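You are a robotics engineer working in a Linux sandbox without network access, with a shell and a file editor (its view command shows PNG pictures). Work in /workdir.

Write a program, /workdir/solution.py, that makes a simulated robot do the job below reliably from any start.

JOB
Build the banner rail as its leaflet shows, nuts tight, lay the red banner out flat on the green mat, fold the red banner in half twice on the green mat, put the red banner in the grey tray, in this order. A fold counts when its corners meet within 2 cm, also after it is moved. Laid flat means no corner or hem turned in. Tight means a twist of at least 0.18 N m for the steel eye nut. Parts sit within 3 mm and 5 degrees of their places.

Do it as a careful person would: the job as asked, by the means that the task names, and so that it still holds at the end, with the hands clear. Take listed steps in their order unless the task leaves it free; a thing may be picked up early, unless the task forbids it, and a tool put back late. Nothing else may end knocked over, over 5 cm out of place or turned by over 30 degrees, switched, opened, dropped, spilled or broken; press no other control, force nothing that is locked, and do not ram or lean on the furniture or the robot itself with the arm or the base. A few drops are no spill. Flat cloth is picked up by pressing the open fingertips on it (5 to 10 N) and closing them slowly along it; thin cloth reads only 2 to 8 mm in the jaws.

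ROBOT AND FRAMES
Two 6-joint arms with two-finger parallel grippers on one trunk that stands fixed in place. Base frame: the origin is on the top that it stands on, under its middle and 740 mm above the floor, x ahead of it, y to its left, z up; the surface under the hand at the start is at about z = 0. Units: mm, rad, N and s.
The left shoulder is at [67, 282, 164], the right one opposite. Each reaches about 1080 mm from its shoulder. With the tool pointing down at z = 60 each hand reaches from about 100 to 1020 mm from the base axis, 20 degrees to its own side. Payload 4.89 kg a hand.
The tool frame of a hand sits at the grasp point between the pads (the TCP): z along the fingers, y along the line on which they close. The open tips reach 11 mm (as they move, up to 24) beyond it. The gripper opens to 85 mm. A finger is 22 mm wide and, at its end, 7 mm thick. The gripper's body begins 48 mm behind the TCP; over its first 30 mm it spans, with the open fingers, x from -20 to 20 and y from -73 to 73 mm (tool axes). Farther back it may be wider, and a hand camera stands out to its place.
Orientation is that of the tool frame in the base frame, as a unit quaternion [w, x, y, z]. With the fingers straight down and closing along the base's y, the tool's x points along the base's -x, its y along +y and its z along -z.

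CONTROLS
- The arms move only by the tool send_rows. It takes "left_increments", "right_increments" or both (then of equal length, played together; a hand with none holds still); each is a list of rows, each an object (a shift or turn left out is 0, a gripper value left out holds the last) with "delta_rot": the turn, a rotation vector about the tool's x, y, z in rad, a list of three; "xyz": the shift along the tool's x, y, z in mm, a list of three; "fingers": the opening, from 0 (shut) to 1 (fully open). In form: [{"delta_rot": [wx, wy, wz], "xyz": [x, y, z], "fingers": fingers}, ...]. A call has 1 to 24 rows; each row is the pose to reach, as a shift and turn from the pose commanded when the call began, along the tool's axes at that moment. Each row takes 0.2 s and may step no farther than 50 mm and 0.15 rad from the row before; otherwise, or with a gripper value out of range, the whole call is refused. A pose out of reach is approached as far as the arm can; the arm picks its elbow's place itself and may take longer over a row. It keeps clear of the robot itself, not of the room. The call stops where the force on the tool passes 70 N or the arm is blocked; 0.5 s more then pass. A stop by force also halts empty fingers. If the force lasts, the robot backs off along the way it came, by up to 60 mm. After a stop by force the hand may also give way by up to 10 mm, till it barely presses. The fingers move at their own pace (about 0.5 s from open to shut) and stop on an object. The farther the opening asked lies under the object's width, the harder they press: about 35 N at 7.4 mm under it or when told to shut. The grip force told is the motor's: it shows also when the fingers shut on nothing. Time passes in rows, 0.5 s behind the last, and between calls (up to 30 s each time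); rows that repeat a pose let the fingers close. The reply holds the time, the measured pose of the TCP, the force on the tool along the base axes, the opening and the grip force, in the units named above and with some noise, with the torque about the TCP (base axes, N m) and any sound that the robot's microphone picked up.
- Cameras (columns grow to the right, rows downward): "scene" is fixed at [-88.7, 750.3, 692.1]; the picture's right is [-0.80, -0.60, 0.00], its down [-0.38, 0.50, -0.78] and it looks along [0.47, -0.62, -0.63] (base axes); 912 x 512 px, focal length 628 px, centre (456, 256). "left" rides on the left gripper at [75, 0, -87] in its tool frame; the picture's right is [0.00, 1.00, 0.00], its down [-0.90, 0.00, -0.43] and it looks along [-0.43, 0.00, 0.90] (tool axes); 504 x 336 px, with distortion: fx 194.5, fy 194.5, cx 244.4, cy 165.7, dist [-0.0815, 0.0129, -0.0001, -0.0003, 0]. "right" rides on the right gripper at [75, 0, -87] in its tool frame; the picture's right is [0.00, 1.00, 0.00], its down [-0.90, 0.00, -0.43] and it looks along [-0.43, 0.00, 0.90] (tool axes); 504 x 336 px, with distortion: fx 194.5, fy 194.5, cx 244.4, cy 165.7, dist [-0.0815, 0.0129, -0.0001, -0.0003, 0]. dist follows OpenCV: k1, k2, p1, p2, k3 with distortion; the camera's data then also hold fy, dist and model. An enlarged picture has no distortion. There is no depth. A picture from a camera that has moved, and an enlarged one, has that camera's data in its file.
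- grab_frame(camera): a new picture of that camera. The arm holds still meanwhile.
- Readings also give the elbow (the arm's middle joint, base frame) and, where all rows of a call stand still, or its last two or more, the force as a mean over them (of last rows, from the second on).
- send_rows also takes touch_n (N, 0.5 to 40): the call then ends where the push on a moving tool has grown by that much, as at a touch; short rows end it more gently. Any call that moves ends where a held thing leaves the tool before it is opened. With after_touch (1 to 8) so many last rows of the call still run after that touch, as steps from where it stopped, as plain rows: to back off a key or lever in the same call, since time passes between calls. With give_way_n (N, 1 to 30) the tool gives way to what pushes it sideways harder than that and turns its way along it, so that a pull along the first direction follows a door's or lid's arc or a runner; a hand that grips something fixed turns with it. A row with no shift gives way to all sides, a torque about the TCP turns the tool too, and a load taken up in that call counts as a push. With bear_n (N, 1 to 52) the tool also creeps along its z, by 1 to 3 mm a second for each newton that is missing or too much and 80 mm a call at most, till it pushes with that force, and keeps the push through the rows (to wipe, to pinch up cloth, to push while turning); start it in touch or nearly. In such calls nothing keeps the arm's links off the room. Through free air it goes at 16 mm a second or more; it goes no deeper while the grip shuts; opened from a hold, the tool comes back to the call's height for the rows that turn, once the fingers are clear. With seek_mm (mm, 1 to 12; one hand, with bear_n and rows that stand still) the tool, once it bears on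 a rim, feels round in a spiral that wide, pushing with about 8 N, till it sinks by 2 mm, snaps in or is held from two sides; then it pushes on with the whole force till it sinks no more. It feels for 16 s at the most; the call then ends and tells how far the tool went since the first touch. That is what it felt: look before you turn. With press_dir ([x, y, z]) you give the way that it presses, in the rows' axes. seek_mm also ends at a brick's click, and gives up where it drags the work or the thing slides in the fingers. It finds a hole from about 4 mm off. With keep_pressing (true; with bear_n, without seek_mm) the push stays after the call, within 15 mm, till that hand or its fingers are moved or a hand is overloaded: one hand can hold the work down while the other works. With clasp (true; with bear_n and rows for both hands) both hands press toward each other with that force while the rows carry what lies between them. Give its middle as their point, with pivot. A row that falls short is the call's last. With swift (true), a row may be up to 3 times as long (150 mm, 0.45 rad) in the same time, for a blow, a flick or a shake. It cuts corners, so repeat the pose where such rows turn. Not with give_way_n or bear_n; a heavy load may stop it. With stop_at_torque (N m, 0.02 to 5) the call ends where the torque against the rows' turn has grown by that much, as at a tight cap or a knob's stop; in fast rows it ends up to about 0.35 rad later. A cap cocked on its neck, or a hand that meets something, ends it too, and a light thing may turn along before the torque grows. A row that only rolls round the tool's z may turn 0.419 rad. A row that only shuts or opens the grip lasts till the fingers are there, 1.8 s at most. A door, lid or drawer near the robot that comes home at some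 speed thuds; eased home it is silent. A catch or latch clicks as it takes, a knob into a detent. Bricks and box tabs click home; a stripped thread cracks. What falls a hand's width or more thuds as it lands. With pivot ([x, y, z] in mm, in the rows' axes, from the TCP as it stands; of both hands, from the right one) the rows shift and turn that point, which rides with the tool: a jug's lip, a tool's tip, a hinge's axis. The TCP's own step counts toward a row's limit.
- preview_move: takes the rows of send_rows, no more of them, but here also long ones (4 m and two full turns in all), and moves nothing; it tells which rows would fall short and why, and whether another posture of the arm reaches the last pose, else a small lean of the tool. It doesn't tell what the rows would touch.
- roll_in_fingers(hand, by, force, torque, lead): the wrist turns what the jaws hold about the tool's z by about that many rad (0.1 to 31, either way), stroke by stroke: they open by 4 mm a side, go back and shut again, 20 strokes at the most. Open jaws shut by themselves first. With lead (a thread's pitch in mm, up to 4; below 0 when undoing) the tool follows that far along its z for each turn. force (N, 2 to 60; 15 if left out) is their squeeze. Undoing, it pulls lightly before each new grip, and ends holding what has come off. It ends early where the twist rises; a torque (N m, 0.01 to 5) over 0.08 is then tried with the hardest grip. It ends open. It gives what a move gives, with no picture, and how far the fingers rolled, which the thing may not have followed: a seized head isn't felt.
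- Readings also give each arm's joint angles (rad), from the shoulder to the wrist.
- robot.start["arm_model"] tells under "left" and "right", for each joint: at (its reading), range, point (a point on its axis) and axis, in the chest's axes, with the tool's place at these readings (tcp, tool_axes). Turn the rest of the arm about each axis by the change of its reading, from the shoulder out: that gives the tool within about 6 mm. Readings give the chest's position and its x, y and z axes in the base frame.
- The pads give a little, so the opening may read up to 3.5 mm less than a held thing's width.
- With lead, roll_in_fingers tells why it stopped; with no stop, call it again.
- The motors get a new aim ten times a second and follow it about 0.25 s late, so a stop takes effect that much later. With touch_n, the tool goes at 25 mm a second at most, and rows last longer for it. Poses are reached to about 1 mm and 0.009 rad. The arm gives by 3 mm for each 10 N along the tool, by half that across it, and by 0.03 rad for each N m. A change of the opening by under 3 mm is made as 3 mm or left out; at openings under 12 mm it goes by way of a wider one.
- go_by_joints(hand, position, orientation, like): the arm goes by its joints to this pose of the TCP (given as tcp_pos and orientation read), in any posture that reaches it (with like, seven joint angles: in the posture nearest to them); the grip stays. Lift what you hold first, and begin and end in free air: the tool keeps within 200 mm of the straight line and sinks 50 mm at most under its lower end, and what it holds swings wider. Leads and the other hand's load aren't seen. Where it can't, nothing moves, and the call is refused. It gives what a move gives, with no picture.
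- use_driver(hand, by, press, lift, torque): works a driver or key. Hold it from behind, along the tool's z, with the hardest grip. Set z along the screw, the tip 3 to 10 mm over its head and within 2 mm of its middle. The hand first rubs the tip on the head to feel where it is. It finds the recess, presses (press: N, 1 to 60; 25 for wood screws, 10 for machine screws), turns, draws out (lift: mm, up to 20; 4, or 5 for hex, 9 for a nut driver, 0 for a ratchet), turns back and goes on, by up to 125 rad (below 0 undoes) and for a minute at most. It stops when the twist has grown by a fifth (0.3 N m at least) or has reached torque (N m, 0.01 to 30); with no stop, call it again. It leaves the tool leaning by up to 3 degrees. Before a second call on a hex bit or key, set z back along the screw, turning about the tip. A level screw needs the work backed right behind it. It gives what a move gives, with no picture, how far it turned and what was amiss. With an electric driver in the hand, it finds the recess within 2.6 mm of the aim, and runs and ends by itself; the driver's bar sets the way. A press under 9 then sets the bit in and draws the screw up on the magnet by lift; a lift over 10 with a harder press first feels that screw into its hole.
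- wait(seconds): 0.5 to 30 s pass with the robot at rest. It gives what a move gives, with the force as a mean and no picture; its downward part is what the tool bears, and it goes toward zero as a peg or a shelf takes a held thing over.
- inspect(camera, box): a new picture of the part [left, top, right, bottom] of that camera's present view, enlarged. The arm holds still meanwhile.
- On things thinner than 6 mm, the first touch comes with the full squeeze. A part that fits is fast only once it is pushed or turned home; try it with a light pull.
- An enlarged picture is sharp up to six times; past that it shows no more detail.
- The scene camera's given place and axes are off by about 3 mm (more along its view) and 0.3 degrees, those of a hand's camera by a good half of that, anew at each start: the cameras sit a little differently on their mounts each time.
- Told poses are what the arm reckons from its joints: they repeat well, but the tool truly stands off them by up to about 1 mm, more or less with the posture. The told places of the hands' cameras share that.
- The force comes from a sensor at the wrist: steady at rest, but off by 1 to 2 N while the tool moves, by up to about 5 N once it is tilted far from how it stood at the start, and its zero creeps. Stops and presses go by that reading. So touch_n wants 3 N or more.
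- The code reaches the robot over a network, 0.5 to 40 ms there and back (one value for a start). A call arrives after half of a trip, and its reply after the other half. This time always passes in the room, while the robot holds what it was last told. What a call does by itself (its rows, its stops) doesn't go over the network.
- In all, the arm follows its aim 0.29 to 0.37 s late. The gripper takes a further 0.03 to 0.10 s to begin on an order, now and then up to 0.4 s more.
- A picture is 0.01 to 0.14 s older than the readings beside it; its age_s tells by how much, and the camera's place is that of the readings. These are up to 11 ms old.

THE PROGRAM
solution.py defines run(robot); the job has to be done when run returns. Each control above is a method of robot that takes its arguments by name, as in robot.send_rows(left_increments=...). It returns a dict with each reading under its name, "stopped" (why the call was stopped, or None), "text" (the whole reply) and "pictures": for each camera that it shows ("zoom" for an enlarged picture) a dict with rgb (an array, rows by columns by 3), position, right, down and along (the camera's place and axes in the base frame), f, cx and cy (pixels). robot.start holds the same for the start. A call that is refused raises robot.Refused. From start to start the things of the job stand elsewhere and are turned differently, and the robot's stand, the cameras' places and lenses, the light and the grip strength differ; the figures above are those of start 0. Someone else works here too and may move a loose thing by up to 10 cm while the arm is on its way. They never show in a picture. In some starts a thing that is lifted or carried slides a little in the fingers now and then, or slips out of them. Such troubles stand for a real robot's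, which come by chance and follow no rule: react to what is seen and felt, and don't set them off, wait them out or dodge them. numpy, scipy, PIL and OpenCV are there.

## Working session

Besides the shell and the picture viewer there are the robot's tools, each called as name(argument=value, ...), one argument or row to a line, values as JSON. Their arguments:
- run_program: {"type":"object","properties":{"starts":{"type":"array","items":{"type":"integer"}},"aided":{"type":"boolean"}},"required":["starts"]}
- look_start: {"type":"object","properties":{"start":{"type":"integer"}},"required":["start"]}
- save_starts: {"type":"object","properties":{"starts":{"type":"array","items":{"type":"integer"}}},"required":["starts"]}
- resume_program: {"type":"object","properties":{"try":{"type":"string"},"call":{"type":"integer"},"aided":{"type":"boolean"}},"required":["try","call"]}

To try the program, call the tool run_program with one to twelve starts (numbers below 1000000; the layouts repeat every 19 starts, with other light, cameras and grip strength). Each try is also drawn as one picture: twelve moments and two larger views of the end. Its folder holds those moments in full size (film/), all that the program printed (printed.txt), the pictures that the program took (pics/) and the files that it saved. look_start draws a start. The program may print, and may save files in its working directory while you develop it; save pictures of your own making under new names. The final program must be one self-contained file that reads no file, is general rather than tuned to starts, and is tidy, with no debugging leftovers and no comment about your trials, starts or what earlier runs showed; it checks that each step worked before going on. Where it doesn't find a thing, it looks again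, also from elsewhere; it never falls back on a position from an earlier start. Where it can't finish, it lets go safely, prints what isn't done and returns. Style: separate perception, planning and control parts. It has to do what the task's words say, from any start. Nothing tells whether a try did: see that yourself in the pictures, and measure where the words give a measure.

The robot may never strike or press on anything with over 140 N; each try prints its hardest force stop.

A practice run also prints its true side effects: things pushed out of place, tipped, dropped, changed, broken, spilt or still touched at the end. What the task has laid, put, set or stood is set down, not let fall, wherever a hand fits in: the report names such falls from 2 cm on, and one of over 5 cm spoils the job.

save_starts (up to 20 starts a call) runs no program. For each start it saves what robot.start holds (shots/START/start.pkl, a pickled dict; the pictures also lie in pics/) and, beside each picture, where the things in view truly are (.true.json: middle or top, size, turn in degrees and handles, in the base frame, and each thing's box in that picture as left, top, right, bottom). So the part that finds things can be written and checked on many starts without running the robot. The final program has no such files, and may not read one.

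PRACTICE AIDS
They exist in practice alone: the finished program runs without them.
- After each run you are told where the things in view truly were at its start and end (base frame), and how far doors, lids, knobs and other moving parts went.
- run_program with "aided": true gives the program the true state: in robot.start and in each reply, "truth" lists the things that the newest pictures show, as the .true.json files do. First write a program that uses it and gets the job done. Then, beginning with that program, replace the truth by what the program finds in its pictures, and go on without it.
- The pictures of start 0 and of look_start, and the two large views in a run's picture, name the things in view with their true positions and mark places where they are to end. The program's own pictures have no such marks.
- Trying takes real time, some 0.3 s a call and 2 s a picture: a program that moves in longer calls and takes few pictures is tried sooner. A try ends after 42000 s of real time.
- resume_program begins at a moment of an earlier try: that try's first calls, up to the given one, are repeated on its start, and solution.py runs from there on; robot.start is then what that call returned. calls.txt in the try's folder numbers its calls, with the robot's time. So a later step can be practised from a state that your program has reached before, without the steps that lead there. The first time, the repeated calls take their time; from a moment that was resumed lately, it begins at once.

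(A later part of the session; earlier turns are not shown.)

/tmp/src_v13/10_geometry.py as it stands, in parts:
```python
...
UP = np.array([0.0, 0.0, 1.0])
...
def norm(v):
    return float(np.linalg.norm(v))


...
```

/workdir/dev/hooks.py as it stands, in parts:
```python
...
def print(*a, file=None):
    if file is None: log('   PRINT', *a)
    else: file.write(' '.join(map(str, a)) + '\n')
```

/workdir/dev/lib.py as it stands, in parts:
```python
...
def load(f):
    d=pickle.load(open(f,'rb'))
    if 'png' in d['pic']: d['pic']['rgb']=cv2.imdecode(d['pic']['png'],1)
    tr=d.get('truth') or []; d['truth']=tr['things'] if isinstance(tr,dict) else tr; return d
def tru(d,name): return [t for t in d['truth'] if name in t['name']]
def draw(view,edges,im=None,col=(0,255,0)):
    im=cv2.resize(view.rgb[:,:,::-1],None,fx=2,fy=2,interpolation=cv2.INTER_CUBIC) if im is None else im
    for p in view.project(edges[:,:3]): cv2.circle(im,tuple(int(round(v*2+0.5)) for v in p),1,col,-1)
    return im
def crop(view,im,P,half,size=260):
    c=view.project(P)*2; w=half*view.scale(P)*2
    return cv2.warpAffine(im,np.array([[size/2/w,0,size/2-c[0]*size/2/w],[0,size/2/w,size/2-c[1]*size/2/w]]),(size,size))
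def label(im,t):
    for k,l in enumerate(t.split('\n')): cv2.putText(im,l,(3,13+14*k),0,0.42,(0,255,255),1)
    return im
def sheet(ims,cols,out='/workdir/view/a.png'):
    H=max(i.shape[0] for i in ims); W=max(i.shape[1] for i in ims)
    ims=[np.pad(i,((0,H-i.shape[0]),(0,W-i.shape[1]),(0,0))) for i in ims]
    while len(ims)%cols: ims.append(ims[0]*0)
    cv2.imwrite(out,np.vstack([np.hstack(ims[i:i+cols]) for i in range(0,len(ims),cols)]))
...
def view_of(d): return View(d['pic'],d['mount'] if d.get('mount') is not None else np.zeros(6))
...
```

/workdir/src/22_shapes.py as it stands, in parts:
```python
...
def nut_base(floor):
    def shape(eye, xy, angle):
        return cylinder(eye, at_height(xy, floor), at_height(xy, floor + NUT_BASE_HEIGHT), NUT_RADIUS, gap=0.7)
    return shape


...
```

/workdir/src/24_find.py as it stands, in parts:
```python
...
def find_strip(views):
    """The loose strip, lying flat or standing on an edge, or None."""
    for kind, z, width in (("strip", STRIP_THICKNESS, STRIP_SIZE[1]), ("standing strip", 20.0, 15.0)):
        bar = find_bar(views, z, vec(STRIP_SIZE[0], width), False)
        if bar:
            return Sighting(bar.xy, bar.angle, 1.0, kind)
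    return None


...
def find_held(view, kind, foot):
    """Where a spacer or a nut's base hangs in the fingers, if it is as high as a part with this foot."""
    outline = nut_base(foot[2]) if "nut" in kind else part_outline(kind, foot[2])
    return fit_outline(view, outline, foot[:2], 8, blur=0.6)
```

run_program(
  starts=[406,407,408,409,410,411,412,413,414,415,416,417],
  aided=true,
)

```text
start 406: the program ran to its end; ended at 369 s after 360 calls; force stops 0; side effects: none; picture: runs/098_start406/film.png
truly, at the start (base frame, mm): black clamp strip middle [291.0, 327.0, 5.0], turned -10.0 degrees; white nylon spacer middle [506.0, 321.0, 5.0], turned -42.0 degrees; white nylon spacer middle [386.0, 446.0, 5.0], turned -62.0 degrees; steel eye nut middle [317.0, 457.0, 8.0], turned -10.0 degrees; steel eye nut middle [453.0, 474.0, 8.0], turned 43.0 degrees; red banner middle [330.0, -58.0, 24.0], its own corners [[265.0, -158.0, 4.0], [351.0, -159.0, 4.0], [498.0, -65.0, 10.0], [323.0, 27.0, 30.0]], 23% lying open; green mat top [372.0, -100.0, 3.0], turned -90.0 degrees; grey tray top [389.0, -511.0, 4.0], turned -88.0 degrees; banner rail leaflet middle [644.0, 200.0, 133.0], turned -90.0 degrees
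truly, at the end (base frame, mm): black clamp strip middle [302.0, 399.0, 5.0], turned -10.0 degrees; white nylon spacer middle [506.0, 321.0, 5.0], turned -42.0 degrees; white nylon spacer middle [386.0, 446.0, 5.0], turned -62.0 degrees; steel eye nut middle [317.0, 457.0, 8.0], turned -10.0 degrees; steel eye nut middle [453.0, 474.0, 8.0], turned 43.0 degrees; red banner middle [330.0, -58.0, 24.0], its own corners [[265.0, -158.0, 4.0], [351.0, -159.0, 4.0], [498.0, -65.0, 10.0], [323.0, 27.0, 30.0]], 23% lying open; green mat top [372.0, -100.0, 3.0], turned -90.0 degrees; grey tray top [389.0, -511.0, 4.0], turned -88.0 degrees; banner rail middle [372.0, 235.0, 29.0], turned 0.0 degrees

start 407: the program ran to its end; ended at 491 s after 332 calls; force stops 0; side effects: none; picture: runs/098_start407/film.png
truly, at the start (base frame, mm): black clamp strip middle [250.0, 261.0, 5.0], turned 8.0 degrees; white nylon spacer middle [67.0, 291.0, 5.0], turned 27.0 degrees; white nylon spacer middle [261.0, 424.0, 5.0], turned 77.0 degrees; steel eye nut middle [275.0, 364.0, 8.0], turned -162.0 degrees; steel eye nut middle [355.0, 340.0, 8.0], turned 119.0 degrees; red banner middle [389.0, -202.0, 25.0], its own corners [[265.0, -253.0, 4.0], [371.0, -257.0, 4.0], [490.0, -324.0, 4.0], [447.0, -146.0, 5.0]], 25% lying open; green mat top [322.0, -150.0, 3.0], turned -90.0 degrees; banner rail leaflet middle [594.0, 150.0, 133.0], turned -90.0 degrees
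truly, at the end (base frame, mm): black clamp strip middle [321.0, 186.0, 28.0], turned 0.0 degrees; white nylon spacer middle [206.0, 185.0, 38.0], turned -74.0 degrees; white nylon spacer middle [436.0, 186.0, 38.0], turned 71.0 degrees; steel eye nut middle [436.0, 186.0, 63.0], turned 2.0 degrees; steel eye nut middle [206.0, 186.0, 63.0], turned 0.0 degrees; red banner middle [389.0, -202.0, 25.0], its own corners [[265.0, -253.0, 4.0], [371.0, -257.0, 4.0], [490.0, -324.0, 4.0], [447.0, -146.0, 5.0]], 25% lying open; green mat top [322.0, -150.0, 3.0], turned -90.0 degrees; grey tray top [380.0, -557.0, 4.0], turned -87.0 degrees; banner rail middle [321.0, 186.0, 29.0], turned 0.0 degrees; banner rail leaflet middle [594.0, 150.0, 133.0], turned -90.0 degrees

start 408: the program ran to its end; ended at 402 s after 260 calls; force stops 0; side effects: none; picture: runs/098_start408/film.png
truly, at the start (base frame, mm): black clamp strip middle [335.0, 309.0, 5.0], turned 5.0 degrees; white nylon spacer middle [228.0, 432.0, 5.0], turned 68.0 degrees; white nylon spacer middle [340.0, 411.0, 5.0], turned 73.0 degrees; steel eye nut middle [478.0, 378.0, 8.0], turned -180.0 degrees; steel eye nut middle [388.0, 449.0, 8.0], turned -36.0 degrees; red banner middle [359.0, -37.0, 25.0], its own corners [[294.0, -137.0, 4.0], [380.0, -95.0, 4.0], [520.0, -39.0, 22.0], [330.0, -47.0, 69.0]], 22% lying open; green mat top [372.0, -100.0, 3.0], turned -90.0 degrees; grey tray top [382.0, -515.0, 4.0], turned -91.0 degrees; banner rail leaflet middle [644.0, 200.0, 133.0], turned -90.0 degrees; banner rail middle [372.0, 235.0, 29.0], turned 0.0 degrees
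truly, at the end (base frame, mm): black clamp strip middle [372.0, 235.0, 28.0], turned 0.0 degrees; white nylon spacer middle [488.0, 235.0, 38.0], turned -121.0 degrees; white nylon spacer middle [257.0, 235.0, 38.0], turned -8.0 degrees; steel eye nut middle [257.0, 236.0, 63.0], turned -1.0 degrees; steel eye nut middle [487.0, 235.0, 63.0], turned -4.0 degrees; red banner middle [359.0, -37.0, 25.0], its own corners [[294.0, -137.0, 4.0], [380.0, -95.0, 4.0], [520.0, -39.0, 22.0], [330.0, -47.0, 69.0]], 22% lying open; green mat top [372.0, -100.0, 3.0], turned -90.0 degrees; grey tray top [382.0, -515.0, 4.0], turned -91.0 degrees; banner rail middle [372.0, 235.0, 29.0], turned 0.0 degrees; banner rail leaflet middle [644.0, 200.0, 133.0], turned -90.0 degrees

start 409: the program ran to its end; ended at 470 s after 324 calls; force stops 0; side effects: none; picture: runs/098_start409/film.png
truly, at the start (base frame, mm): black clamp strip middle [373.0, 311.0, 5.0], turned -3.0 degrees; white nylon spacer middle [296.0, 388.0, 5.0], turned -124.0 degrees; white nylon spacer middle [523.0, 387.0, 5.0], turned 88.0 degrees; steel eye nut middle [383.0, 373.0, 8.0], turned -99.0 degrees; red banner middle [320.0, -47.0, 24.0], its own corners [[256.0, -169.0, 4.0], [353.0, -109.0, 8.0], [435.0, -65.0, 4.0], [280.0, 10.0, 51.0]], 22% lying open; green mat top [372.0, -100.0, 3.0], turned -90.0 degrees; grey tray top [331.0, -548.0, 4.0], turned -96.0 degrees; banner rail leaflet middle [646.0, 218.0, 133.0], turned -89.0 degrees; banner rail middle [372.0, 235.0, 29.0], turned 0.0 degrees
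truly, at the end (base frame, mm): black clamp strip middle [373.0, 235.0, 28.0], turned 0.0 degrees; white nylon spacer middle [258.0, 235.0, 38.0], turned 163.0 degrees; white nylon spacer middle [488.0, 236.0, 38.0], turned 62.0 degrees; steel eye nut middle [257.0, 236.0, 63.0], turned 4.0 degrees; steel eye nut middle [487.0, 235.0, 63.0], turned -2.0 degrees; red banner middle [320.0, -47.0, 24.0], its own corners [[256.0, -169.0, 4.0], [353.0, -109.0, 8.0], [435.0, -65.0, 4.0], [280.0, 10.0, 51.0]], 22% lying open; green mat top [372.0, -100.0, 3.0], turned -90.0 degrees; grey tray top [331.0, -548.0, 4.0], turned -96.0 degrees; banner rail middle [372.0, 236.0, 29.0], turned 0.0 degrees; banner rail leaflet middle [646.0, 218.0, 133.0], turned -89.0 degrees

start 410: the program ran to its end; ended at 459 s after 304 calls; force stops 0; side effects: none; picture: runs/098_start410/film.png
truly, at the start (base frame, mm): black clamp strip middle [342.0, 320.0, 5.0], turned 4.0 degrees; white nylon spacer middle [219.0, 421.0, 5.0], turned -105.0 degrees; white nylon spacer middle [376.0, 406.0, 5.0], turned -48.0 degrees; steel eye nut middle [328.0, 385.0, 8.0], turned 74.0 degrees; steel eye nut middle [450.0, 418.0, 8.0], turned -160.0 degrees; red banner middle [399.0, -164.0, 27.0], its own corners [[324.0, -252.0, 4.0], [410.0, -221.0, 4.0], [537.0, -193.0, 4.0], [370.0, -95.0, 33.0]], 21% lying open; green mat top [372.0, -100.0, 3.0], turned -90.0 degrees; grey tray top [443.0, -545.0, 4.0], turned -91.0 degrees; banner rail leaflet middle [644.0, 200.0, 133.0], turned -90.0 degrees; banner rail middle [372.0, 235.0, 29.0], turned 0.0 degrees
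truly, at the end (base frame, mm): black clamp strip middle [373.0, 236.0, 28.0], turned 0.0 degrees; white nylon spacer middle [488.0, 236.0, 38.0], turned 165.0 degrees; white nylon spacer middle [258.0, 236.0, 38.0], turned -93.0 degrees; steel eye nut middle [257.0, 236.0, 63.0], turned 3.0 degrees; steel eye nut middle [487.0, 235.0, 63.0], turned 0.0 degrees; red banner middle [399.0, -164.0, 27.0], its own corners [[324.0, -252.0, 4.0], [410.0, -221.0, 4.0], [537.0, -193.0, 4.0], [370.0, -95.0, 33.0]], 21% lying open; green mat top [372.0, -100.0, 3.0], turned -90.0 degrees; grey tray top [443.0, -545.0, 4.0], turned -91.0 degrees; banner rail middle [373.0, 236.0, 29.0], turned 0.0 degrees; banner rail leaflet middle [644.0, 200.0, 133.0], turned -90.0 degrees

start 411: the program ran to its end; ended at 555 s after 400 calls; force stops 0; side effects: none; picture: runs/098_start411/film.png
truly, at the start (base frame, mm): black clamp strip middle [364.0, 271.0, 5.0], turned -1.0 degrees; white nylon spacer middle [446.0, 372.0, 5.0], turned 63.0 degrees; white nylon spacer middle [176.0, 391.0, 5.0], turned -85.0 degrees; steel eye nut middle [375.0, 348.0, 8.0], turned 125.0 degrees; red banner middle [367.0, -94.0, 25.0], its own corners [[288.0, -198.0, 4.0], [391.0, -157.0, 4.0], [525.0, -120.0, 6.0], [369.0, -22.0, 29.0]], 23% lying open; green mat top [372.0, -150.0, 3.0], turned -90.0 degrees; grey tray top [401.0, -581.0, 4.0], turned -84.0 degrees; banner rail leaflet middle [644.0, 150.0, 133.0], turned -90.0 degrees; banner rail middle [372.0, 185.0, 29.0], turned 0.0 degrees
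truly, at the end (base frame, mm): black clamp strip middle [371.0, 185.0, 29.0], turned 0.0 degrees; white nylon spacer middle [256.0, 186.0, 38.0], turned 21.0 degrees; white nylon spacer middle [486.0, 184.0, 38.0], turned 110.0 degrees; steel eye nut middle [256.0, 185.0, 63.0], turned 2.0 degrees; steel eye nut middle [373.0, 71.0, 23.0], turned -180.0 degrees; red banner middle [367.0, -94.0, 25.0], its own corners [[288.0, -198.0, 4.0], [391.0, -157.0, 4.0], [525.0, -120.0, 6.0], [369.0, -22.0, 29.0]], 23% lying open; green mat top [372.0, -150.0, 3.0], turned -90.0 degrees; banner rail middle [371.0, 185.0, 29.0], turned 0.0 degrees; banner rail leaflet middle [644.0, 150.0, 133.0], turned -90.0 degrees

start 412: the program ran to its end; ended at 419 s after 270 calls; force stops 0; side effects: none; picture: runs/098_start412/film.png
truly, at the start (base frame, mm): black clamp strip middle [297.0, 254.0, 5.0], turned 179.0 degrees; white nylon spacer middle [365.0, 319.0, 5.0], turned 155.0 degrees; white nylon spacer middle [40.0, 226.0, 5.0], turned -77.0 degrees; steel eye nut middle [259.0, 411.0, 8.0], turned 128.0 degrees; steel eye nut middle [90.0, 282.0, 8.0], turned 79.0 degrees; red banner middle [314.0, -169.0, 24.0], its own corners [[216.0, -249.0, 4.0], [309.0, -219.0, 4.0], [466.0, -239.0, 4.0], [333.0, -106.0, 39.0]], 24% lying open; green mat top [322.0, -150.0, 3.0], turned -90.0 degrees; grey tray top [319.0, -582.0, 4.0], turned -82.0 degrees; banner rail leaflet middle [594.0, 150.0, 133.0], turned -90.0 degrees; banner rail middle [322.0, 185.0, 29.0], turned 0.0 degrees
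truly, at the end (base frame, mm): black clamp strip middle [324.0, 185.0, 28.0], turned 180.0 degrees; white nylon spacer middle [437.0, 185.0, 38.0], turned 118.0 degrees; white nylon spacer middle [208.0, 185.0, 38.0], turned -177.0 degrees; steel eye nut middle [438.0, 185.0, 63.0], turned 0.0 degrees; steel eye nut middle [208.0, 186.0, 63.0], turned 0.0 degrees; red banner middle [314.0, -169.0, 24.0], its own corners [[216.0, -249.0, 4.0], [309.0, -219.0, 4.0], [466.0, -239.0, 4.0], [333.0, -106.0, 39.0]], 24% lying open; green mat top [322.0, -150.0, 3.0], turned -90.0 degrees; grey tray top [319.0, -582.0, 4.0], turned -82.0 degrees; banner rail middle [323.0, 185.0, 29.0], turned 0.0 degrees; banner rail leaflet middle [594.0, 150.0, 133.0], turned -90.0 degrees

start 413: the program ran to its end; ended at 510 s after 376 calls; force stops 0; side effects: none; picture: runs/098_start413/film.png
truly, at the start (base frame, mm): black clamp strip middle [323.0, 244.0, 5.0], turned -1.0 degrees; white nylon spacer middle [51.0, 286.0, 5.0], turned 14.0 degrees; white nylon spacer middle [378.0, 402.0, 5.0], turned -44.0 degrees; steel eye nut middle [282.0, 403.0, 8.0], turned 101.0 degrees; steel eye nut middle [423.0, 355.0, 8.0], turned 171.0 degrees; red banner middle [326.0, -177.0, 23.0], its own corners [[211.0, -254.0, 4.0], [317.0, -257.0, 4.0], [479.0, -253.0, 4.0], [343.0, -102.0, 4.0]], 31% lying open; banner rail leaflet middle [594.0, 150.0, 133.0], turned -90.0 degrees; banner rail middle [322.0, 185.0, 29.0], turned 0.0 degrees
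truly, at the end (base frame, mm): black clamp strip middle [322.0, 184.0, 28.0], turned 0.0 degrees; white nylon spacer middle [437.0, 185.0, 38.0], turned -58.0 degrees; white nylon spacer middle [207.0, 184.0, 38.0], turned -108.0 degrees; steel eye nut middle [437.0, 184.0, 63.0], turned -2.0 degrees; steel eye nut middle [207.0, 184.0, 63.0], turned -2.0 degrees; red banner middle [333.0, -175.0, 22.0], its own corners [[220.0, -257.0, 4.0], [317.0, -257.0, 4.0], [483.0, -255.0, 4.0], [355.0, -103.0, 4.0]], 33% lying open; green mat top [322.0, -150.0, 3.0], turned -90.0 degrees; grey tray top [358.0, -594.0, 4.0], turned -96.0 degrees; banner rail middle [322.0, 184.0, 29.0], turned 0.0 degrees; banner rail leaflet middle [594.0, 150.0, 133.0], turned -90.0 degrees

start 414: the program ran to its end; ended at 452 s after 286 calls; force stops 0; side effects: none; picture: runs/098_start414/film.png
truly, at the start (base frame, mm): black clamp strip middle [300.0, 311.0, 5.0], turned 4.0 degrees; white nylon spacer middle [300.0, 430.0, 5.0], turned 51.0 degrees; white nylon spacer middle [260.0, 397.0, 5.0], turned -105.0 degrees; steel eye nut middle [381.0, 442.0, 8.0], turned -59.0 degrees; steel eye nut middle [477.0, 400.0, 8.0], turned 154.0 degrees; red banner middle [340.0, -57.0, 23.0], its own corners [[254.0, -171.0, 4.0], [360.0, -141.0, 4.0], [504.0, -59.0, 4.0], [342.0, 12.0, 29.0]], 24% lying open; green mat top [372.0, -100.0, 3.0], turned -90.0 degrees; grey tray top [465.0, -527.0, 4.0], turned -78.0 degrees; banner rail leaflet middle [644.0, 200.0, 133.0], turned -90.0 degrees; banner rail middle [372.0, 235.0, 29.0], turned 0.0 degrees
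truly, at the end (base frame, mm): black clamp strip middle [373.0, 235.0, 28.0], turned -1.0 degrees; white nylon spacer middle [488.0, 235.0, 38.0], turned -10.0 degrees; steel eye nut middle [487.0, 234.0, 63.0], turned -1.0 degrees; steel eye nut middle [257.0, 236.0, 63.0], turned 0.0 degrees; red banner middle [340.0, -57.0, 23.0], its own corners [[254.0, -171.0, 4.0], [360.0, -141.0, 4.0], [504.0, -59.0, 4.0], [342.0, 12.0, 29.0]], 24% lying open; green mat top [372.0, -100.0, 3.0], turned -90.0 degrees; grey tray top [465.0, -527.0, 4.0], turned -78.0 degrees; banner rail middle [373.0, 235.0, 29.0], turned 0.0 degrees; banner rail leaflet middle [644.0, 200.0, 133.0], turned -90.0 degrees

start 415: the program ran to its end; ended at 471 s after 303 calls; force stops 0; side effects: none; picture: runs/098_start415/film.png
truly, at the start (base frame, mm): black clamp strip middle [372.0, 307.0, 5.0], turned 0.0 degrees; white nylon spacer middle [173.0, 244.0, 5.0], turned -60.0 degrees; white nylon spacer middle [538.0, 456.0, 5.0], turned -4.0 degrees; steel eye nut middle [388.0, 450.0, 8.0], turned 37.0 degrees; steel eye nut middle [263.0, 356.0, 8.0], turned 108.0 degrees; red banner middle [349.0, -110.0, 24.0], its own corners [[230.0, -148.0, 4.0], [325.0, -173.0, 4.0], [469.0, -217.0, 4.0], [399.0, -54.0, 20.0]], 23% lying open; green mat top [372.0, -100.0, 3.0], turned -90.0 degrees; grey tray top [461.0, -540.0, 4.0], turned -93.0 degrees; banner rail leaflet middle [644.0, 200.0, 133.0], turned -90.0 degrees; banner rail middle [372.0, 235.0, 29.0], turned 0.0 degrees
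truly, at the end (base frame, mm): black clamp strip middle [371.0, 235.0, 28.0], turned 0.0 degrees; white nylon spacer middle [256.0, 236.0, 38.0], turned -78.0 degrees; white nylon spacer middle [486.0, 236.0, 38.0], turned -38.0 degrees; steel eye nut middle [486.0, 236.0, 63.0], turned 0.0 degrees; steel eye nut middle [256.0, 236.0, 63.0], turned -1.0 degrees; red banner middle [349.0, -110.0, 24.0], its own corners [[230.0, -148.0, 4.0], [325.0, -173.0, 4.0], [469.0, -217.0, 4.0], [399.0, -54.0, 20.0]], 23% lying open; green mat top [372.0, -100.0, 3.0], turned -90.0 degrees; grey tray top [461.0, -540.0, 4.0], turned -93.0 degrees; banner rail middle [371.0, 236.0, 29.0], turned 0.0 degrees; banner rail leaflet middle [644.0, 200.0, 133.0], turned -90.0 degrees

start 416: the program ran to its end; ended at 451 s after 291 calls; force stops 0; side effects: none; picture: runs/098_start416/film.png
truly, at the start (base frame, mm): black clamp strip middle [303.0, 340.0, 5.0], turned 4.0 degrees; white nylon spacer middle [214.0, 421.0, 5.0], turned 60.0 degrees; white nylon spacer middle [422.0, 392.0, 5.0], turned 169.0 degrees; steel eye nut middle [490.0, 322.0, 8.0], turned 15.0 degrees; steel eye nut middle [407.0, 451.0, 8.0], turned 106.0 degrees; red banner middle [354.0, -109.0, 25.0], its own corners [[235.0, -165.0, 4.0], [343.0, -169.0, 5.0], [484.0, -204.0, 4.0], [401.0, -43.0, 16.0]], 25% lying open; green mat top [372.0, -100.0, 3.0], turned -90.0 degrees; grey tray top [475.0, -522.0, 4.0], turned -70.0 degrees; banner rail leaflet middle [644.0, 200.0, 133.0], turned -90.0 degrees; banner rail middle [372.0, 235.0, 29.0], turned 0.0 degrees
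truly, at the end (base frame, mm): black clamp strip middle [372.0, 234.0, 28.0], turned 0.0 degrees; white nylon spacer middle [488.0, 234.0, 38.0], turned -108.0 degrees; white nylon spacer middle [257.0, 235.0, 38.0], turned 121.0 degrees; steel eye nut middle [257.0, 236.0, 63.0], turned -2.0 degrees; steel eye nut middle [487.0, 234.0, 63.0], turned -3.0 degrees; red banner middle [354.0, -109.0, 25.0], its own corners [[235.0, -165.0, 4.0], [343.0, -169.0, 5.0], [484.0, -204.0, 4.0], [401.0, -43.0, 16.0]], 25% lying open; green mat top [372.0, -100.0, 3.0], turned -90.0 degrees; grey tray top [475.0, -522.0, 4.0], turned -70.0 degrees; banner rail middle [372.0, 235.0, 29.0], turned 0.0 degrees; banner rail leaflet middle [644.0, 200.0, 133.0], turned -90.0 degrees

start 417: the program ran to its end; ended at 398 s after 263 calls; force stops 0; side effects: none; picture: runs/098_start417/film.png
truly, at the start (base frame, mm): black clamp strip middle [372.0, 307.0, 5.0], turned 0.0 degrees; white nylon spacer middle [449.0, 355.0, 5.0], turned -151.0 degrees; steel eye nut middle [250.0, 361.0, 8.0], turned -32.0 degrees; steel eye nut middle [279.0, 450.0, 8.0], turned 72.0 degrees; red banner middle [447.0, -120.0, 23.0], its own corners [[352.0, -218.0, 4.0], [455.0, -202.0, 4.0], [529.0, -165.0, 4.0], [427.0, 10.0, 4.0]], 28% lying open; green mat top [372.0, -100.0, 3.0], turned -90.0 degrees; grey tray top [329.0, -503.0, 4.0], turned -95.0 degrees; banner rail leaflet middle [644.0, 200.0, 133.0], turned -90.0 degrees; banner rail middle [372.0, 235.0, 29.0], turned 0.0 degrees
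truly, at the end (base frame, mm): black clamp strip middle [371.0, 234.0, 28.0], turned 0.0 degrees; white nylon spacer middle [256.0, 235.0, 38.0], turned 165.0 degrees; white nylon spacer middle [487.0, 234.0, 38.0], turned 126.0 degrees; steel eye nut middle [256.0, 235.0, 63.0], turned 1.0 degrees; steel eye nut middle [486.0, 234.0, 63.0], turned -5.0 degrees; red banner middle [447.0, -120.0, 23.0], its own corners [[352.0, -218.0, 4.0], [455.0, -202.0, 4.0], [529.0, -165.0, 4.0], [427.0, 10.0, 4.0]], 28% lying open; green mat top [372.0, -100.0, 3.0], turned -90.0 degrees; grey tray top [329.0, -503.0, 4.0], turned -95.0 degrees; banner rail middle [371.0, 235.0, 29.0], turned 0.0 degrees; banner rail leaflet middle [644.0, 200.0, 133.0], turned -90.0 degrees
```

```bash
cd /workdir; for r in runs/098_start*; do echo "== ${r: -3}"; grep -h "HELD\|PRINT\|STRAY\|Error" $r/log.txt | sed 's/   = HELD //; s/standing //; s/flat //; s/   PRINT trying again://; s/ in the fingers//' | cut -c1-90 | tr '\n' '|'; echo; done
```

```text
== 406
 the strip's holes were not seen| the right hand did not get where it was sent| the right hand did not get where it was sent| the right hand did not get where it was sent| the right hand did not get where it was sent| the right hand did not get where it was sent| the right hand did not get where it was sent| the right hand did not get where it was sent| the right hand did not get where it was sent| the right hand did not get where it was sent| the right hand did not get where it was sent| the right hand did not get where it was sent|   PRINT not done: the rail, and laying out, folding and putting away the banner (the stri|
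== 407
spacer made 3.5 seen (4.3,0.9) s0.60| the spacer has slid|spacer made 0.0 seen (0.9,1.1) s0.56|spacer made 5.0 seen (6.0,1.1) s0.59| the spacer has slid| the fingers missed the spacer| the spacer is no longer where it was seen|spacer made 0.0 seen (0.7,0.9) s0.51|nut made -3.5 seen (-4.1,-1.0) s0.28| the nut has slid|nut made 0.0 seen (-0.6,-1.2) s0.37|nut made 3.5 seen (3.4,-1.2) s0.44| the nut has slid|nut made 0.0 seen (-1.0,-1.1) s0.36|    if self.state['time_s'] > LIMIT[0]: raise SystemError('dev time limit')|SystemError: dev time limit|
== 408
spacer made 2.5 seen (1.8,-0.5) s0.58|spacer made 0.0 seen (-0.6,-0.2) s0.50|nut made -2.5 seen (-1.3,1.0) s0.34| the nut is no longer where it was seen|nut made 0.0 seen (0.6,0.4) s0.42|    if self.state['time_s'] > LIMIT[0]: raise SystemError('dev time limit')|SystemError: dev time limit|
== 409
 the strip slipped| the strip's holes were not seen|   = STRAY (270.9,233.2)|spacer made 0.0 seen (-0.4,0.3) s0.59|spacer made 0.0 seen (0.2,0.3) s0.58|   = STRAY (500.0,228.4)|spacer made 0.0 seen (-1.0,0.3) s0.51|spacer made 0.0 seen (0.2,0.6) s0.51|nut made 0.0 seen (1.7,0.1) s0.40|nut made 0.0 seen (1.6,-0.0) s0.41|    if self.state['time_s'] > LIMIT[0]: raise SystemError('dev time limit')|SystemError: dev time limit|
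== 410
spacer made 2.5 seen (2.4,0.6) s0.59| the spacer has slid|spacer made 0.0 seen (-0.4,0.4) s0.53|spacer made 2.5 seen (1.8,0.3) s0.58|nut made -5.0 seen (-3.1,-0.5) s0.33| the nut has slid|nut made 0.0 seen (6.5,-1.5) s0.32| the nut has slid|nut made -5.0 seen (-3.7,-0.3) s0.35| the nut has slid|nut made 0.0 seen (1.5,-0.2) s0.38|nut made 0.0 seen (1.6,-0.4) s0.41|    if self.state['time_s'] > LIMIT[0]: raise SystemError('dev time limit')|SystemError: dev time limit|
== 411
spacer made 3.5 seen (3.2,-0.3) s0.62| the spacer has slid|spacer made 0.0 seen (-0.5,-0.0) s0.63|spacer made 5.0 seen (4.6,-0.4) s0.61| the spacer has slid|spacer made 0.0 seen (-0.1,-0.1) s0.54|nut made 3.5 seen (1.2,-0.4) s0.42|nut made 0.0 seen (-2.8,-0.2) s0.36| the nut has slid|nut made -5.0 seen (11.5,-2.3) s0.27| the nut has slid|nut made 0.0 seen (-2.7,-0.2) s0.35| the nut has slid|nut made 0.0 seen (-3.0,-0.3) s0.36| the nut has slid|nut made 0.0 seen (-2.6,-0.2) s0.37| the nut has slid|nut made 0.0 seen (-3.0,-0.1) s0.39| the nut has slid|nut made 0.0 seen (-2.8,-0.0) s0.37| the nut has slid|nut made 0.0 seen (-2.5,-0.1) s0.36| the nut has slid|nut made 0.0 seen (-2.9,-0.3) s0.38| the nut has slid|nut made 0.0 seen (-2.7,0.0) s0.37| the nut has slid|nut made 0.0 seen (-2.5,-0.1) s0.38| the nut has slid|nut made 0.0 seen (-2.6,-0.4) s0.36| the nut has slid|   PRINT not done: the rail, and laying out, folding and putting away the banner (an eye n|
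== 412
spacer made -5.0 seen (-6.1,-0.4) s0.61| the spacer has slid|spacer made 0.0 seen (-0.5,-0.3) s0.59|spacer made -3.5 seen (-4.4,-0.3) s0.59| the spacer has slid|spacer made 0.0 seen (-0.1,0.1) s0.60|nut made -2.5 seen (-0.9,0.3) s0.35|nut made 0.0 seen (2.0,0.4) s0.36| the nut has slid|nut made -2.5 seen (-0.9,0.5) s0.33|    if self.state['time_s'] > LIMIT[0]: raise SystemError('dev time limit')|SystemError: dev time limit|
== 413
 the spacer is no longer where it was seen| the fingers missed the tipped spacer|   = STRAY (220.6,183.9)|spacer made 0.0 seen (-0.9,-0.8) s0.58|spacer made 0.0 seen (0.3,-0.5) s0.56| the fingers missed the tipped spacer| the tipped spacer is no longer where it was seen| the tipped spacer looks different at each look| the tipped spacer looks different at each look| the nut looks different at each look|   = STRAY (448.8,178.0)|spacer made 0.0 seen (-1.8,-0.7) s0.45|spacer made 0.0 seen (-0.1,-0.9) s0.53| the fingers missed the nut| the nut is no longer where it was seen|nut made 0.0 seen (1.0,0.7) s0.39|nut made 0.0 seen (0.6,0.6) s0.40|    if self.state['time_s'] > LIMIT[0]: raise SystemError('dev time limit')|SystemError: dev time limit|
== 414
spacer made -5.0 seen (-6.2,-0.8) s0.61| the spacer has slid|spacer made 0.0 seen (-1.3,-0.6) s0.60|spacer made 2.5 seen (1.3,-0.5) s0.57|nut made 2.5 seen (2.3,0.8) s0.43| the nut has slid|nut made 0.0 seen (0.3,0.8) s0.40| a move was cut short: stopped in row 5 (right hand): the held thing left the tool; the co|nut made -2.5 seen (-2.7,0.9) s0.33| the nut has slid|nut made 0.0 seen (0.3,0.7) s0.40|    if self.state['time_s'] > LIMIT[0]: raise SystemError('dev time limit')|SystemError: dev time limit|
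== 415
spacer made 2.5 seen (3.5,0.6) s0.58| the spacer has slid|spacer made 0.0 seen (0.5,0.3) s0.57|spacer made -3.5 seen (-2.9,0.1) s0.51| the spacer has slid|spacer made 0.0 seen (0.5,0.3) s0.52|nut made -2.5 seen (-3.7,-0.4) s0.29| the nut has slid|nut made 0.0 seen (-0.8,-0.5) s0.38|nut made -3.5 seen (8.7,-1.0) s0.28| the nut has slid|nut made 0.0 seen (-1.4,-0.5) s0.40|    if self.state['time_s'] > LIMIT[0]: raise SystemError('dev time limit')|SystemError: dev time limit|
== 416
 the fingers missed the strip|spacer made -2.5 seen (-3.0,-0.1) s0.53| the spacer has slid|spacer made 0.0 seen (-0.5,-0.4) s0.55|spacer made 5.0 seen (3.3,-0.5) s0.58| the spacer has slid|spacer made 0.0 seen (0.1,-0.8) s0.51|nut made -3.5 seen (-1.4,0.4) s0.36|nut made 0.0 seen (1.6,0.3) s0.43|    if self.state['time_s'] > LIMIT[0]: raise SystemError('dev time limit')|SystemError: dev time limit|
== 417
   = STRAY (269.5,233.1)|spacer made 0.0 seen (0.1,-0.5) s0.58|spacer made 0.0 seen (-0.3,-0.7) s0.59|   = STRAY (473.3,230.1)|spacer made 0.0 seen (-0.7,-0.6) s0.60|spacer made 0.0 seen (-0.2,-0.8) s0.55|nut made 0.0 seen (-0.9,0.7) s0.40|nut made 0.0 seen (-0.8,0.7) s0.40|    if self.state['time_s'] > LIMIT[0]: raise SystemError('dev time limit')|SystemError: dev time limit|
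```

```bash
cd /workdir && sed -n 1,110p runs/098_start406/log.txt | cut -c1-150 | grep -v "pic \|fit_part"
```

```text
   = VAR0
3 3.0 overview<run  l(-242.0,793.1,350.5) F(0.4,-0.3,-0.7) T0.00 j-0.28 w85.2 r(344.7,0.1,440.1) F(0.4,-0.1,0.1) T0.00 j0.71 w85.2 
   = find_mat [box (371.0,-99.0) 90.0 (560.0,340.0)]
   = find_leaflet [box (643.5,208.6) 90.4 (454.0,195.0)]
5 4.7 search<find_kit  r(449.9,170.0,359.9) F(0.3,0.0,-0.3) T0.01 j0.80 w85.2 
   = find_bar [box (375.0,235.2) 0.0 (300.0,30.0)]
   = find_bar [box (326.0,320.3) -10.5 (300.0,28.0)]
13 13.4 search<find_kit  r(230.2,169.6,359.4) F(0.1,0.2,0.1) T0.01 j-2.13 w85.2 
   = find_bar [box (370.3,235.3) 0.0 (300.0,30.0)]
   = find_bar [box (290.1,326.8) -10.5 (300.0,28.0)]
18 20.9 calibrate<build  r(371.1,120.9,83.4) F(-0.1,0.1,0.8) T0.02 j2.30 w85.2 
20 22.8 calibrate<build  r(371.2,121.4,47.8) F(0.0,0.0,0.6) T0.00 j0.75 w85.2 
22 24.8 calibrate<build  r(371.3,121.0,83.2) F(0.2,0.3,0.4) T-0.02 j-0.81 w85.2 
24 26.7 calibrate<build  r(371.2,120.9,47.4) F(-0.1,0.4,0.6) T0.02 j-2.35 w85.2 
26 28.1 calibrate<build  r(310.7,118.2,172.6) F(0.3,0.3,-0.3) T-0.01 j-2.27 w85.2 
   = calibrate_mount ((0.1,1.0,-2.2,0.0,-0.0,-0.0) 0.10)
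28   no can_follow<choose_grasp right hand would fall short: row 13, 14, 15 (row 13: joint 6 at its end (1 is at the shoulder); short by 5.0 m
   = choose_grasp [grasp strip right o0 yaw2.96 lean0.00>0.00]
30 31.3 look_down<look_at_stud  r(274.9,235.2,115.9) F(0.3,0.2,0.4) T0.01 j1.06 w85.2 
   = look_at_stud ((256.4,235.7) False)
32 33.0 look_down<look_at_stud  r(505.5,235.9,115.8) F(-0.1,0.5,0.3) T-0.01 j0.81 w85.2 
   = look_at_stud ((486.5,235.5) False)
34 34.5 look_down<measure_strip  r(422.2,305.9,84.0) F(0.5,0.5,0.5) T0.02 j0.94 w85.2 
36 37.0 look_down<measure_strip  r(177.1,321.8,74.5) F(-1.1,-1.2,1.6) T-0.08 j-0.19 w85.2 
37 37.9 look_down<measure_strip  r(177.6,322.1,74.4) F(-0.9,-1.4,1.6) T-0.06 j-0.19 w85.2 
   PRINT trying again: the strip's holes were not seen
39 40.3 look_down<look_at_stud  r(276.8,235.7,116.1) F(0.1,0.5,0.6) T0.02 j1.05 w85.2 
   = look_at_stud ((256.8,235.6) False)
41 42.9 look_down<look_at_stud  r(505.6,236.4,116.0) F(0.2,0.0,0.3) T0.00 j0.80 w85.2 
   = look_at_stud ((486.2,235.7) False)
43 45.5 search<find_kit  r(450.0,170.3,360.4) F(0.5,0.4,0.0) T-0.01 j0.79 w85.2 
   = find_bar [box (392.3,382.7) -9.0 (300.0,28.0)]
51 52.2 search<find_kit  r(229.8,170.0,359.2) F(0.4,-0.1,0.1) T0.00 j-2.12 w85.2 
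   = find_bar [box (299.8,399.0) -10.5 (300.0,28.0)]
58   no can_follow<choose_grasp right hand would fall short: row 13, 14, 15 (row 13: joint 6 at its end (1 is at the shoulder); short by 9.0 m
   = choose_grasp [grasp strip right o0 yaw2.96 lean0.00>0.00]
60 61.3 look_down<look_at_stud  r(277.2,235.9,115.6) F(0.1,0.5,0.8) T0.02 j1.05 w85.2 
   = look_at_stud ((256.9,235.8) False)
62 63.9 look_down<look_at_stud  r(505.9,236.1,115.9) F(0.1,0.2,0.3) T0.01 j0.80 w85.2 
   = look_at_stud ((486.3,235.3) False)
64 66.5 look_down<measure_strip  r(433.4,377.5,84.6) F(-0.1,0.2,0.3) T0.03 j0.98 w85.2 
66 69.0 look_down<measure_strip  r(207.6,393.8,82.4) F(-1.1,-0.8,1.8) T-0.03 j-0.19 w85.2 
67 69.9 look_down<measure_strip  r(208.0,393.8,82.4) F(-1.1,-1.1,1.6) T-0.03 j-0.19 w85.2 
   PRINT trying again: the right hand did not get where it was sent
68 73.0 look_down<look_at_stud  r(276.0,236.1,115.6) F(0.7,0.3,0.7) T0.02 j1.06 w85.2 
   = look_at_stud ((256.4,234.7) False)
70 74.6 look_down<look_at_stud  r(506.2,235.0,115.9) F(0.1,0.6,0.3) T0.02 j0.80 w85.2 
   = look_at_stud ((486.1,235.5) False)
72 76.2 search<find_kit  r(448.9,169.2,359.2) F(-0.1,-0.1,0.2) T0.00 j0.80 w85.2 
   = find_bar [box (303.4,397.4) -10.5 (300.0,28.0)]
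```

```bash
cd /workdir && cat > dev/th.py <<'E'
import sys; sys.path.insert(0,'/workdir/dev')
from lib import *
ims=[]
for R in sorted(glob.glob('/workdir/runs/%s_start*'%sys.argv[1])):
    n=0
    for h in sorted(glob.glob(R+'/held_*.dat')):
        H=pickle.load(open(h,'rb'))
        if 'nut' not in H['kind']: continue
        n+=1
        if n>3: break
        d=load(glob.glob(R+'/%s_*.pkl'%h[-7:-4])[0]); v=view_of(d); foot=H['foot']
        t=[t for t in tru(d,'nut') if norm(np.array(t['centre'][:2])-foot[:2])<15]
        s=find_held(v,H['kind'],foot); ax=H['axes']
        tt=((np.array(t[0]['centre'])-foot-20*UP)@ax,t[0]['tilt']) if t else None
        print(R[-3:],'made %.1f'%-H['dx'],'seen',(s.xy-foot[:2])@ax[:2,:2],'true',tt,'mount',d['mount'][:3])
        if len(ims)<15 and R[-3:] in ('411','412','410','415','416'):
            im=draw(v,nut_base(foot[2])(v.eye,s.xy,0)[::3]); ims.append(label(crop(v,im,foot+5*UP,22,260),'%s %.1f'%(R[-3:],-H['dx'])))
sheet(ims,5)
E
python dev/th.py 098; grep -n "tipped\|looks diff" runs/098_start413/log.txt | cut -c1-140 | head -30
```

```text
407 made -3.5 seen [-4.13 -1.04] true (array([-4.76,  0.35, -0.01]), 0) mount [ 0.15 -1.2  -1.09]
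407 made 0.0 seen [-0.61 -1.15] true (array([-1.51,  0.04,  0.7 ]), 1) mount [ 0.15 -1.2  -1.09]
407 made 3.5 seen [ 3.36 -1.19] true (array([2.19, 0.44, 0.11]), 0) mount [ 0.15 -1.2  -1.09]
408 made -2.5 seen [-1.31  1.  ] true (array([-1.99, -0.03,  0.21]), 0) mount [-0.94 -0.63  0.11]
408 made 0.0 seen [0.57 0.39] true (array([-0.3 , -0.51, -0.3 ]), 0) mount [-0.94 -0.63  0.11]
409 made 0.0 seen [1.67 0.13] true (array([-0.16, -0.08, -0.2 ]), 0) mount [ 0.04 -0.71 -2.79]
409 made 0.0 seen [ 1.57 -0.03] true (array([ 0.75, -0.32,  0.6 ]), 0) mount [ 0.04 -0.71 -2.79]
410 made -5.0 seen [-3.11 -0.52] true (array([-4.06,  0.27,  0.72]), 0) mount [ 0.32  1.14 -0.89]
410 made 0.0 seen [ 6.49 -1.46] true (array([ 0.25, -0.24, -0.3 ]), 0) mount [ 0.32  1.14 -0.89]
410 made -5.0 seen [-3.68 -0.29] true (array([-4.68,  0.24,  0.07]), 1) mount [ 0.32  1.14 -0.89]
411 made 3.5 seen [ 1.23 -0.36] true (array([ 2.46, -0.34,  0.13]), 1) mount [-0.16 -0.22 -1.71]
411 made 0.0 seen [-2.84 -0.25] true (array([-1.31, -0.6 , -0.21]), 0) mount [-0.16 -0.22 -1.71]
411 made -5.0 seen [11.49 -2.31] true (array([-5.91, -0.38,  0.61]), 0) mount [-0.16 -0.22 -1.71]
412 made -2.5 seen [-0.85  0.25] true (array([-2.06,  0.3 ,  0.31]), 0) mount [0.8  0.38 2.77]
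412 made 0.0 seen [2.  0.4] true (array([ 0.64, -0.11,  0.2 ]), 0) mount [0.8  0.38 2.77]
412 made -2.5 seen [-0.92  0.49] true (array([-2.35, -0.16, -0.3 ]), 0) mount [0.8  0.38 2.77]
413 made 0.0 seen [0.95 0.7 ] true (array([0.27, 0.47, 0.6 ]), 1) mount [-0.3   0.01 -1.39]
413 made 0.0 seen [0.56 0.63] true (array([-0.37, -0.62,  0.1 ]), 0) mount [-0.3   0.01 -1.39]
414 made 2.5 seen [2.34 0.8 ] true (array([ 1.29, -0.05,  0.5 ]), 0) mount [-0.97  2.49 -5.45]
414 made 0.0 seen [0.26 0.77] true (array([-0.27,  0.23,  0.5 ]), 0) mount [-0.97  2.49 -5.45]
414 made -2.5 seen [-2.68  0.9 ] true (array([-3.15,  0.41, -0.34]), 1) mount [-0.97  2.49 -5.45]
415 made -2.5 seen [-3.73 -0.4 ] true (array([-3.76,  0.05,  0.32]), 1) mount [-0.4   1.55  0.92]
415 made 0.0 seen [-0.83 -0.5 ] true (array([-2.52, -0.32,  2.03]), 2) mount [-0.4   1.55  0.92]
415 made -3.5 seen [ 8.7  -0.95] true (array([-4.87, -0.12,  0.27]), 0) mount [-0.4   1.55  0.92]
416 made -3.5 seen [-1.36  0.44] true (array([-3.38, -0.18, -0.08]), 0) mount [-1.41 -0.05 -2.26]
416 made 0.0 seen [1.59 0.28] true (array([ 0.46, -0.65,  0.01]), 0) mount [-1.41 -0.05 -2.26]
417 made 0.0 seen [-0.94  0.66] true (array([-0.14, -0.39, -0.1 ]), 0) mount [ 0.79 -0.44  0.  ]
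417 made 0.0 seen [-0.79  0.67] true (array([ 0.1, -0.5,  0.4]), 1) mount [ 0.79 -0.44  0.  ]
104:   = fit_part [tipped spacer (403.6,-141.0) 122 s0.26]
105:   = choose_grasp [grasp tipped spacer right o0 yaw5.28 lean0.45>5.28]
108:   = fit_part [tipped spacer (400.2,-155.5) 114 s0.32]
109:   = choose_grasp [grasp tipped spacer right o0 yaw5.14 lean0.45>5.14]
112:   = fit_part [tipped spacer (400.0,-156.0) 108 s0.51]
118:   PRINT trying again: the fingers missed the tipped spacer
168:   = choose_grasp [grasp tipped spacer right o0 yaw1.88 lean0.45>1.88]
171:   = fit_part [tipped spacer (412.0,-149.0) 90 s0.48]
172:   = choose_grasp [grasp tipped spacer right o0 yaw1.57 lean0.45>1.57]
175:   = fit_part [tipped spacer (416.0,-137.1) 127 s0.50]
176:   = choose_grasp [grasp tipped spacer right o0 yaw5.36 lean0.45>5.36]
179:   = fit_part [tipped spacer (417.5,-136.0) 127 s0.48]
185:   PRINT trying again: the fingers missed the tipped spacer
190:   = choose_grasp [grasp tipped spacer right o0 yaw5.36 lean0.45>8.51]
194:   PRINT trying again: the tipped spacer is no longer where it was seen
222:   = fit_part [tipped spacer (416.5,-113.1) 104 s0.31]
223:   PRINT trying again: the tipped spacer looks different at each look
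228:   = choose_grasp [grasp tipped spacer right o0 yaw1.82 lean0.45>1.82]
231:   = fit_part [tipped spacer (406.1,-101.6) 86 s0.55]
232:   = choose_grasp [grasp tipped spacer right o0 yaw1.50 lean0.45>1.50]
239:   = fit_part [tipped spacer (406.9,-92.2) 124 s0.43]
240:   PRINT trying again: the tipped spacer looks different at each look
245:   = choose_grasp [grasp tipped spacer right o0 yaw5.31 lean0.45>5.31]
252:   = fit_part [tipped spacer (406.0,-96.7) 129 s0.34]
253:   = choose_grasp [grasp tipped spacer right o0 yaw5.39 lean0.45>5.39]
257:   PRINT trying again: the standing nut looks different at each look
```

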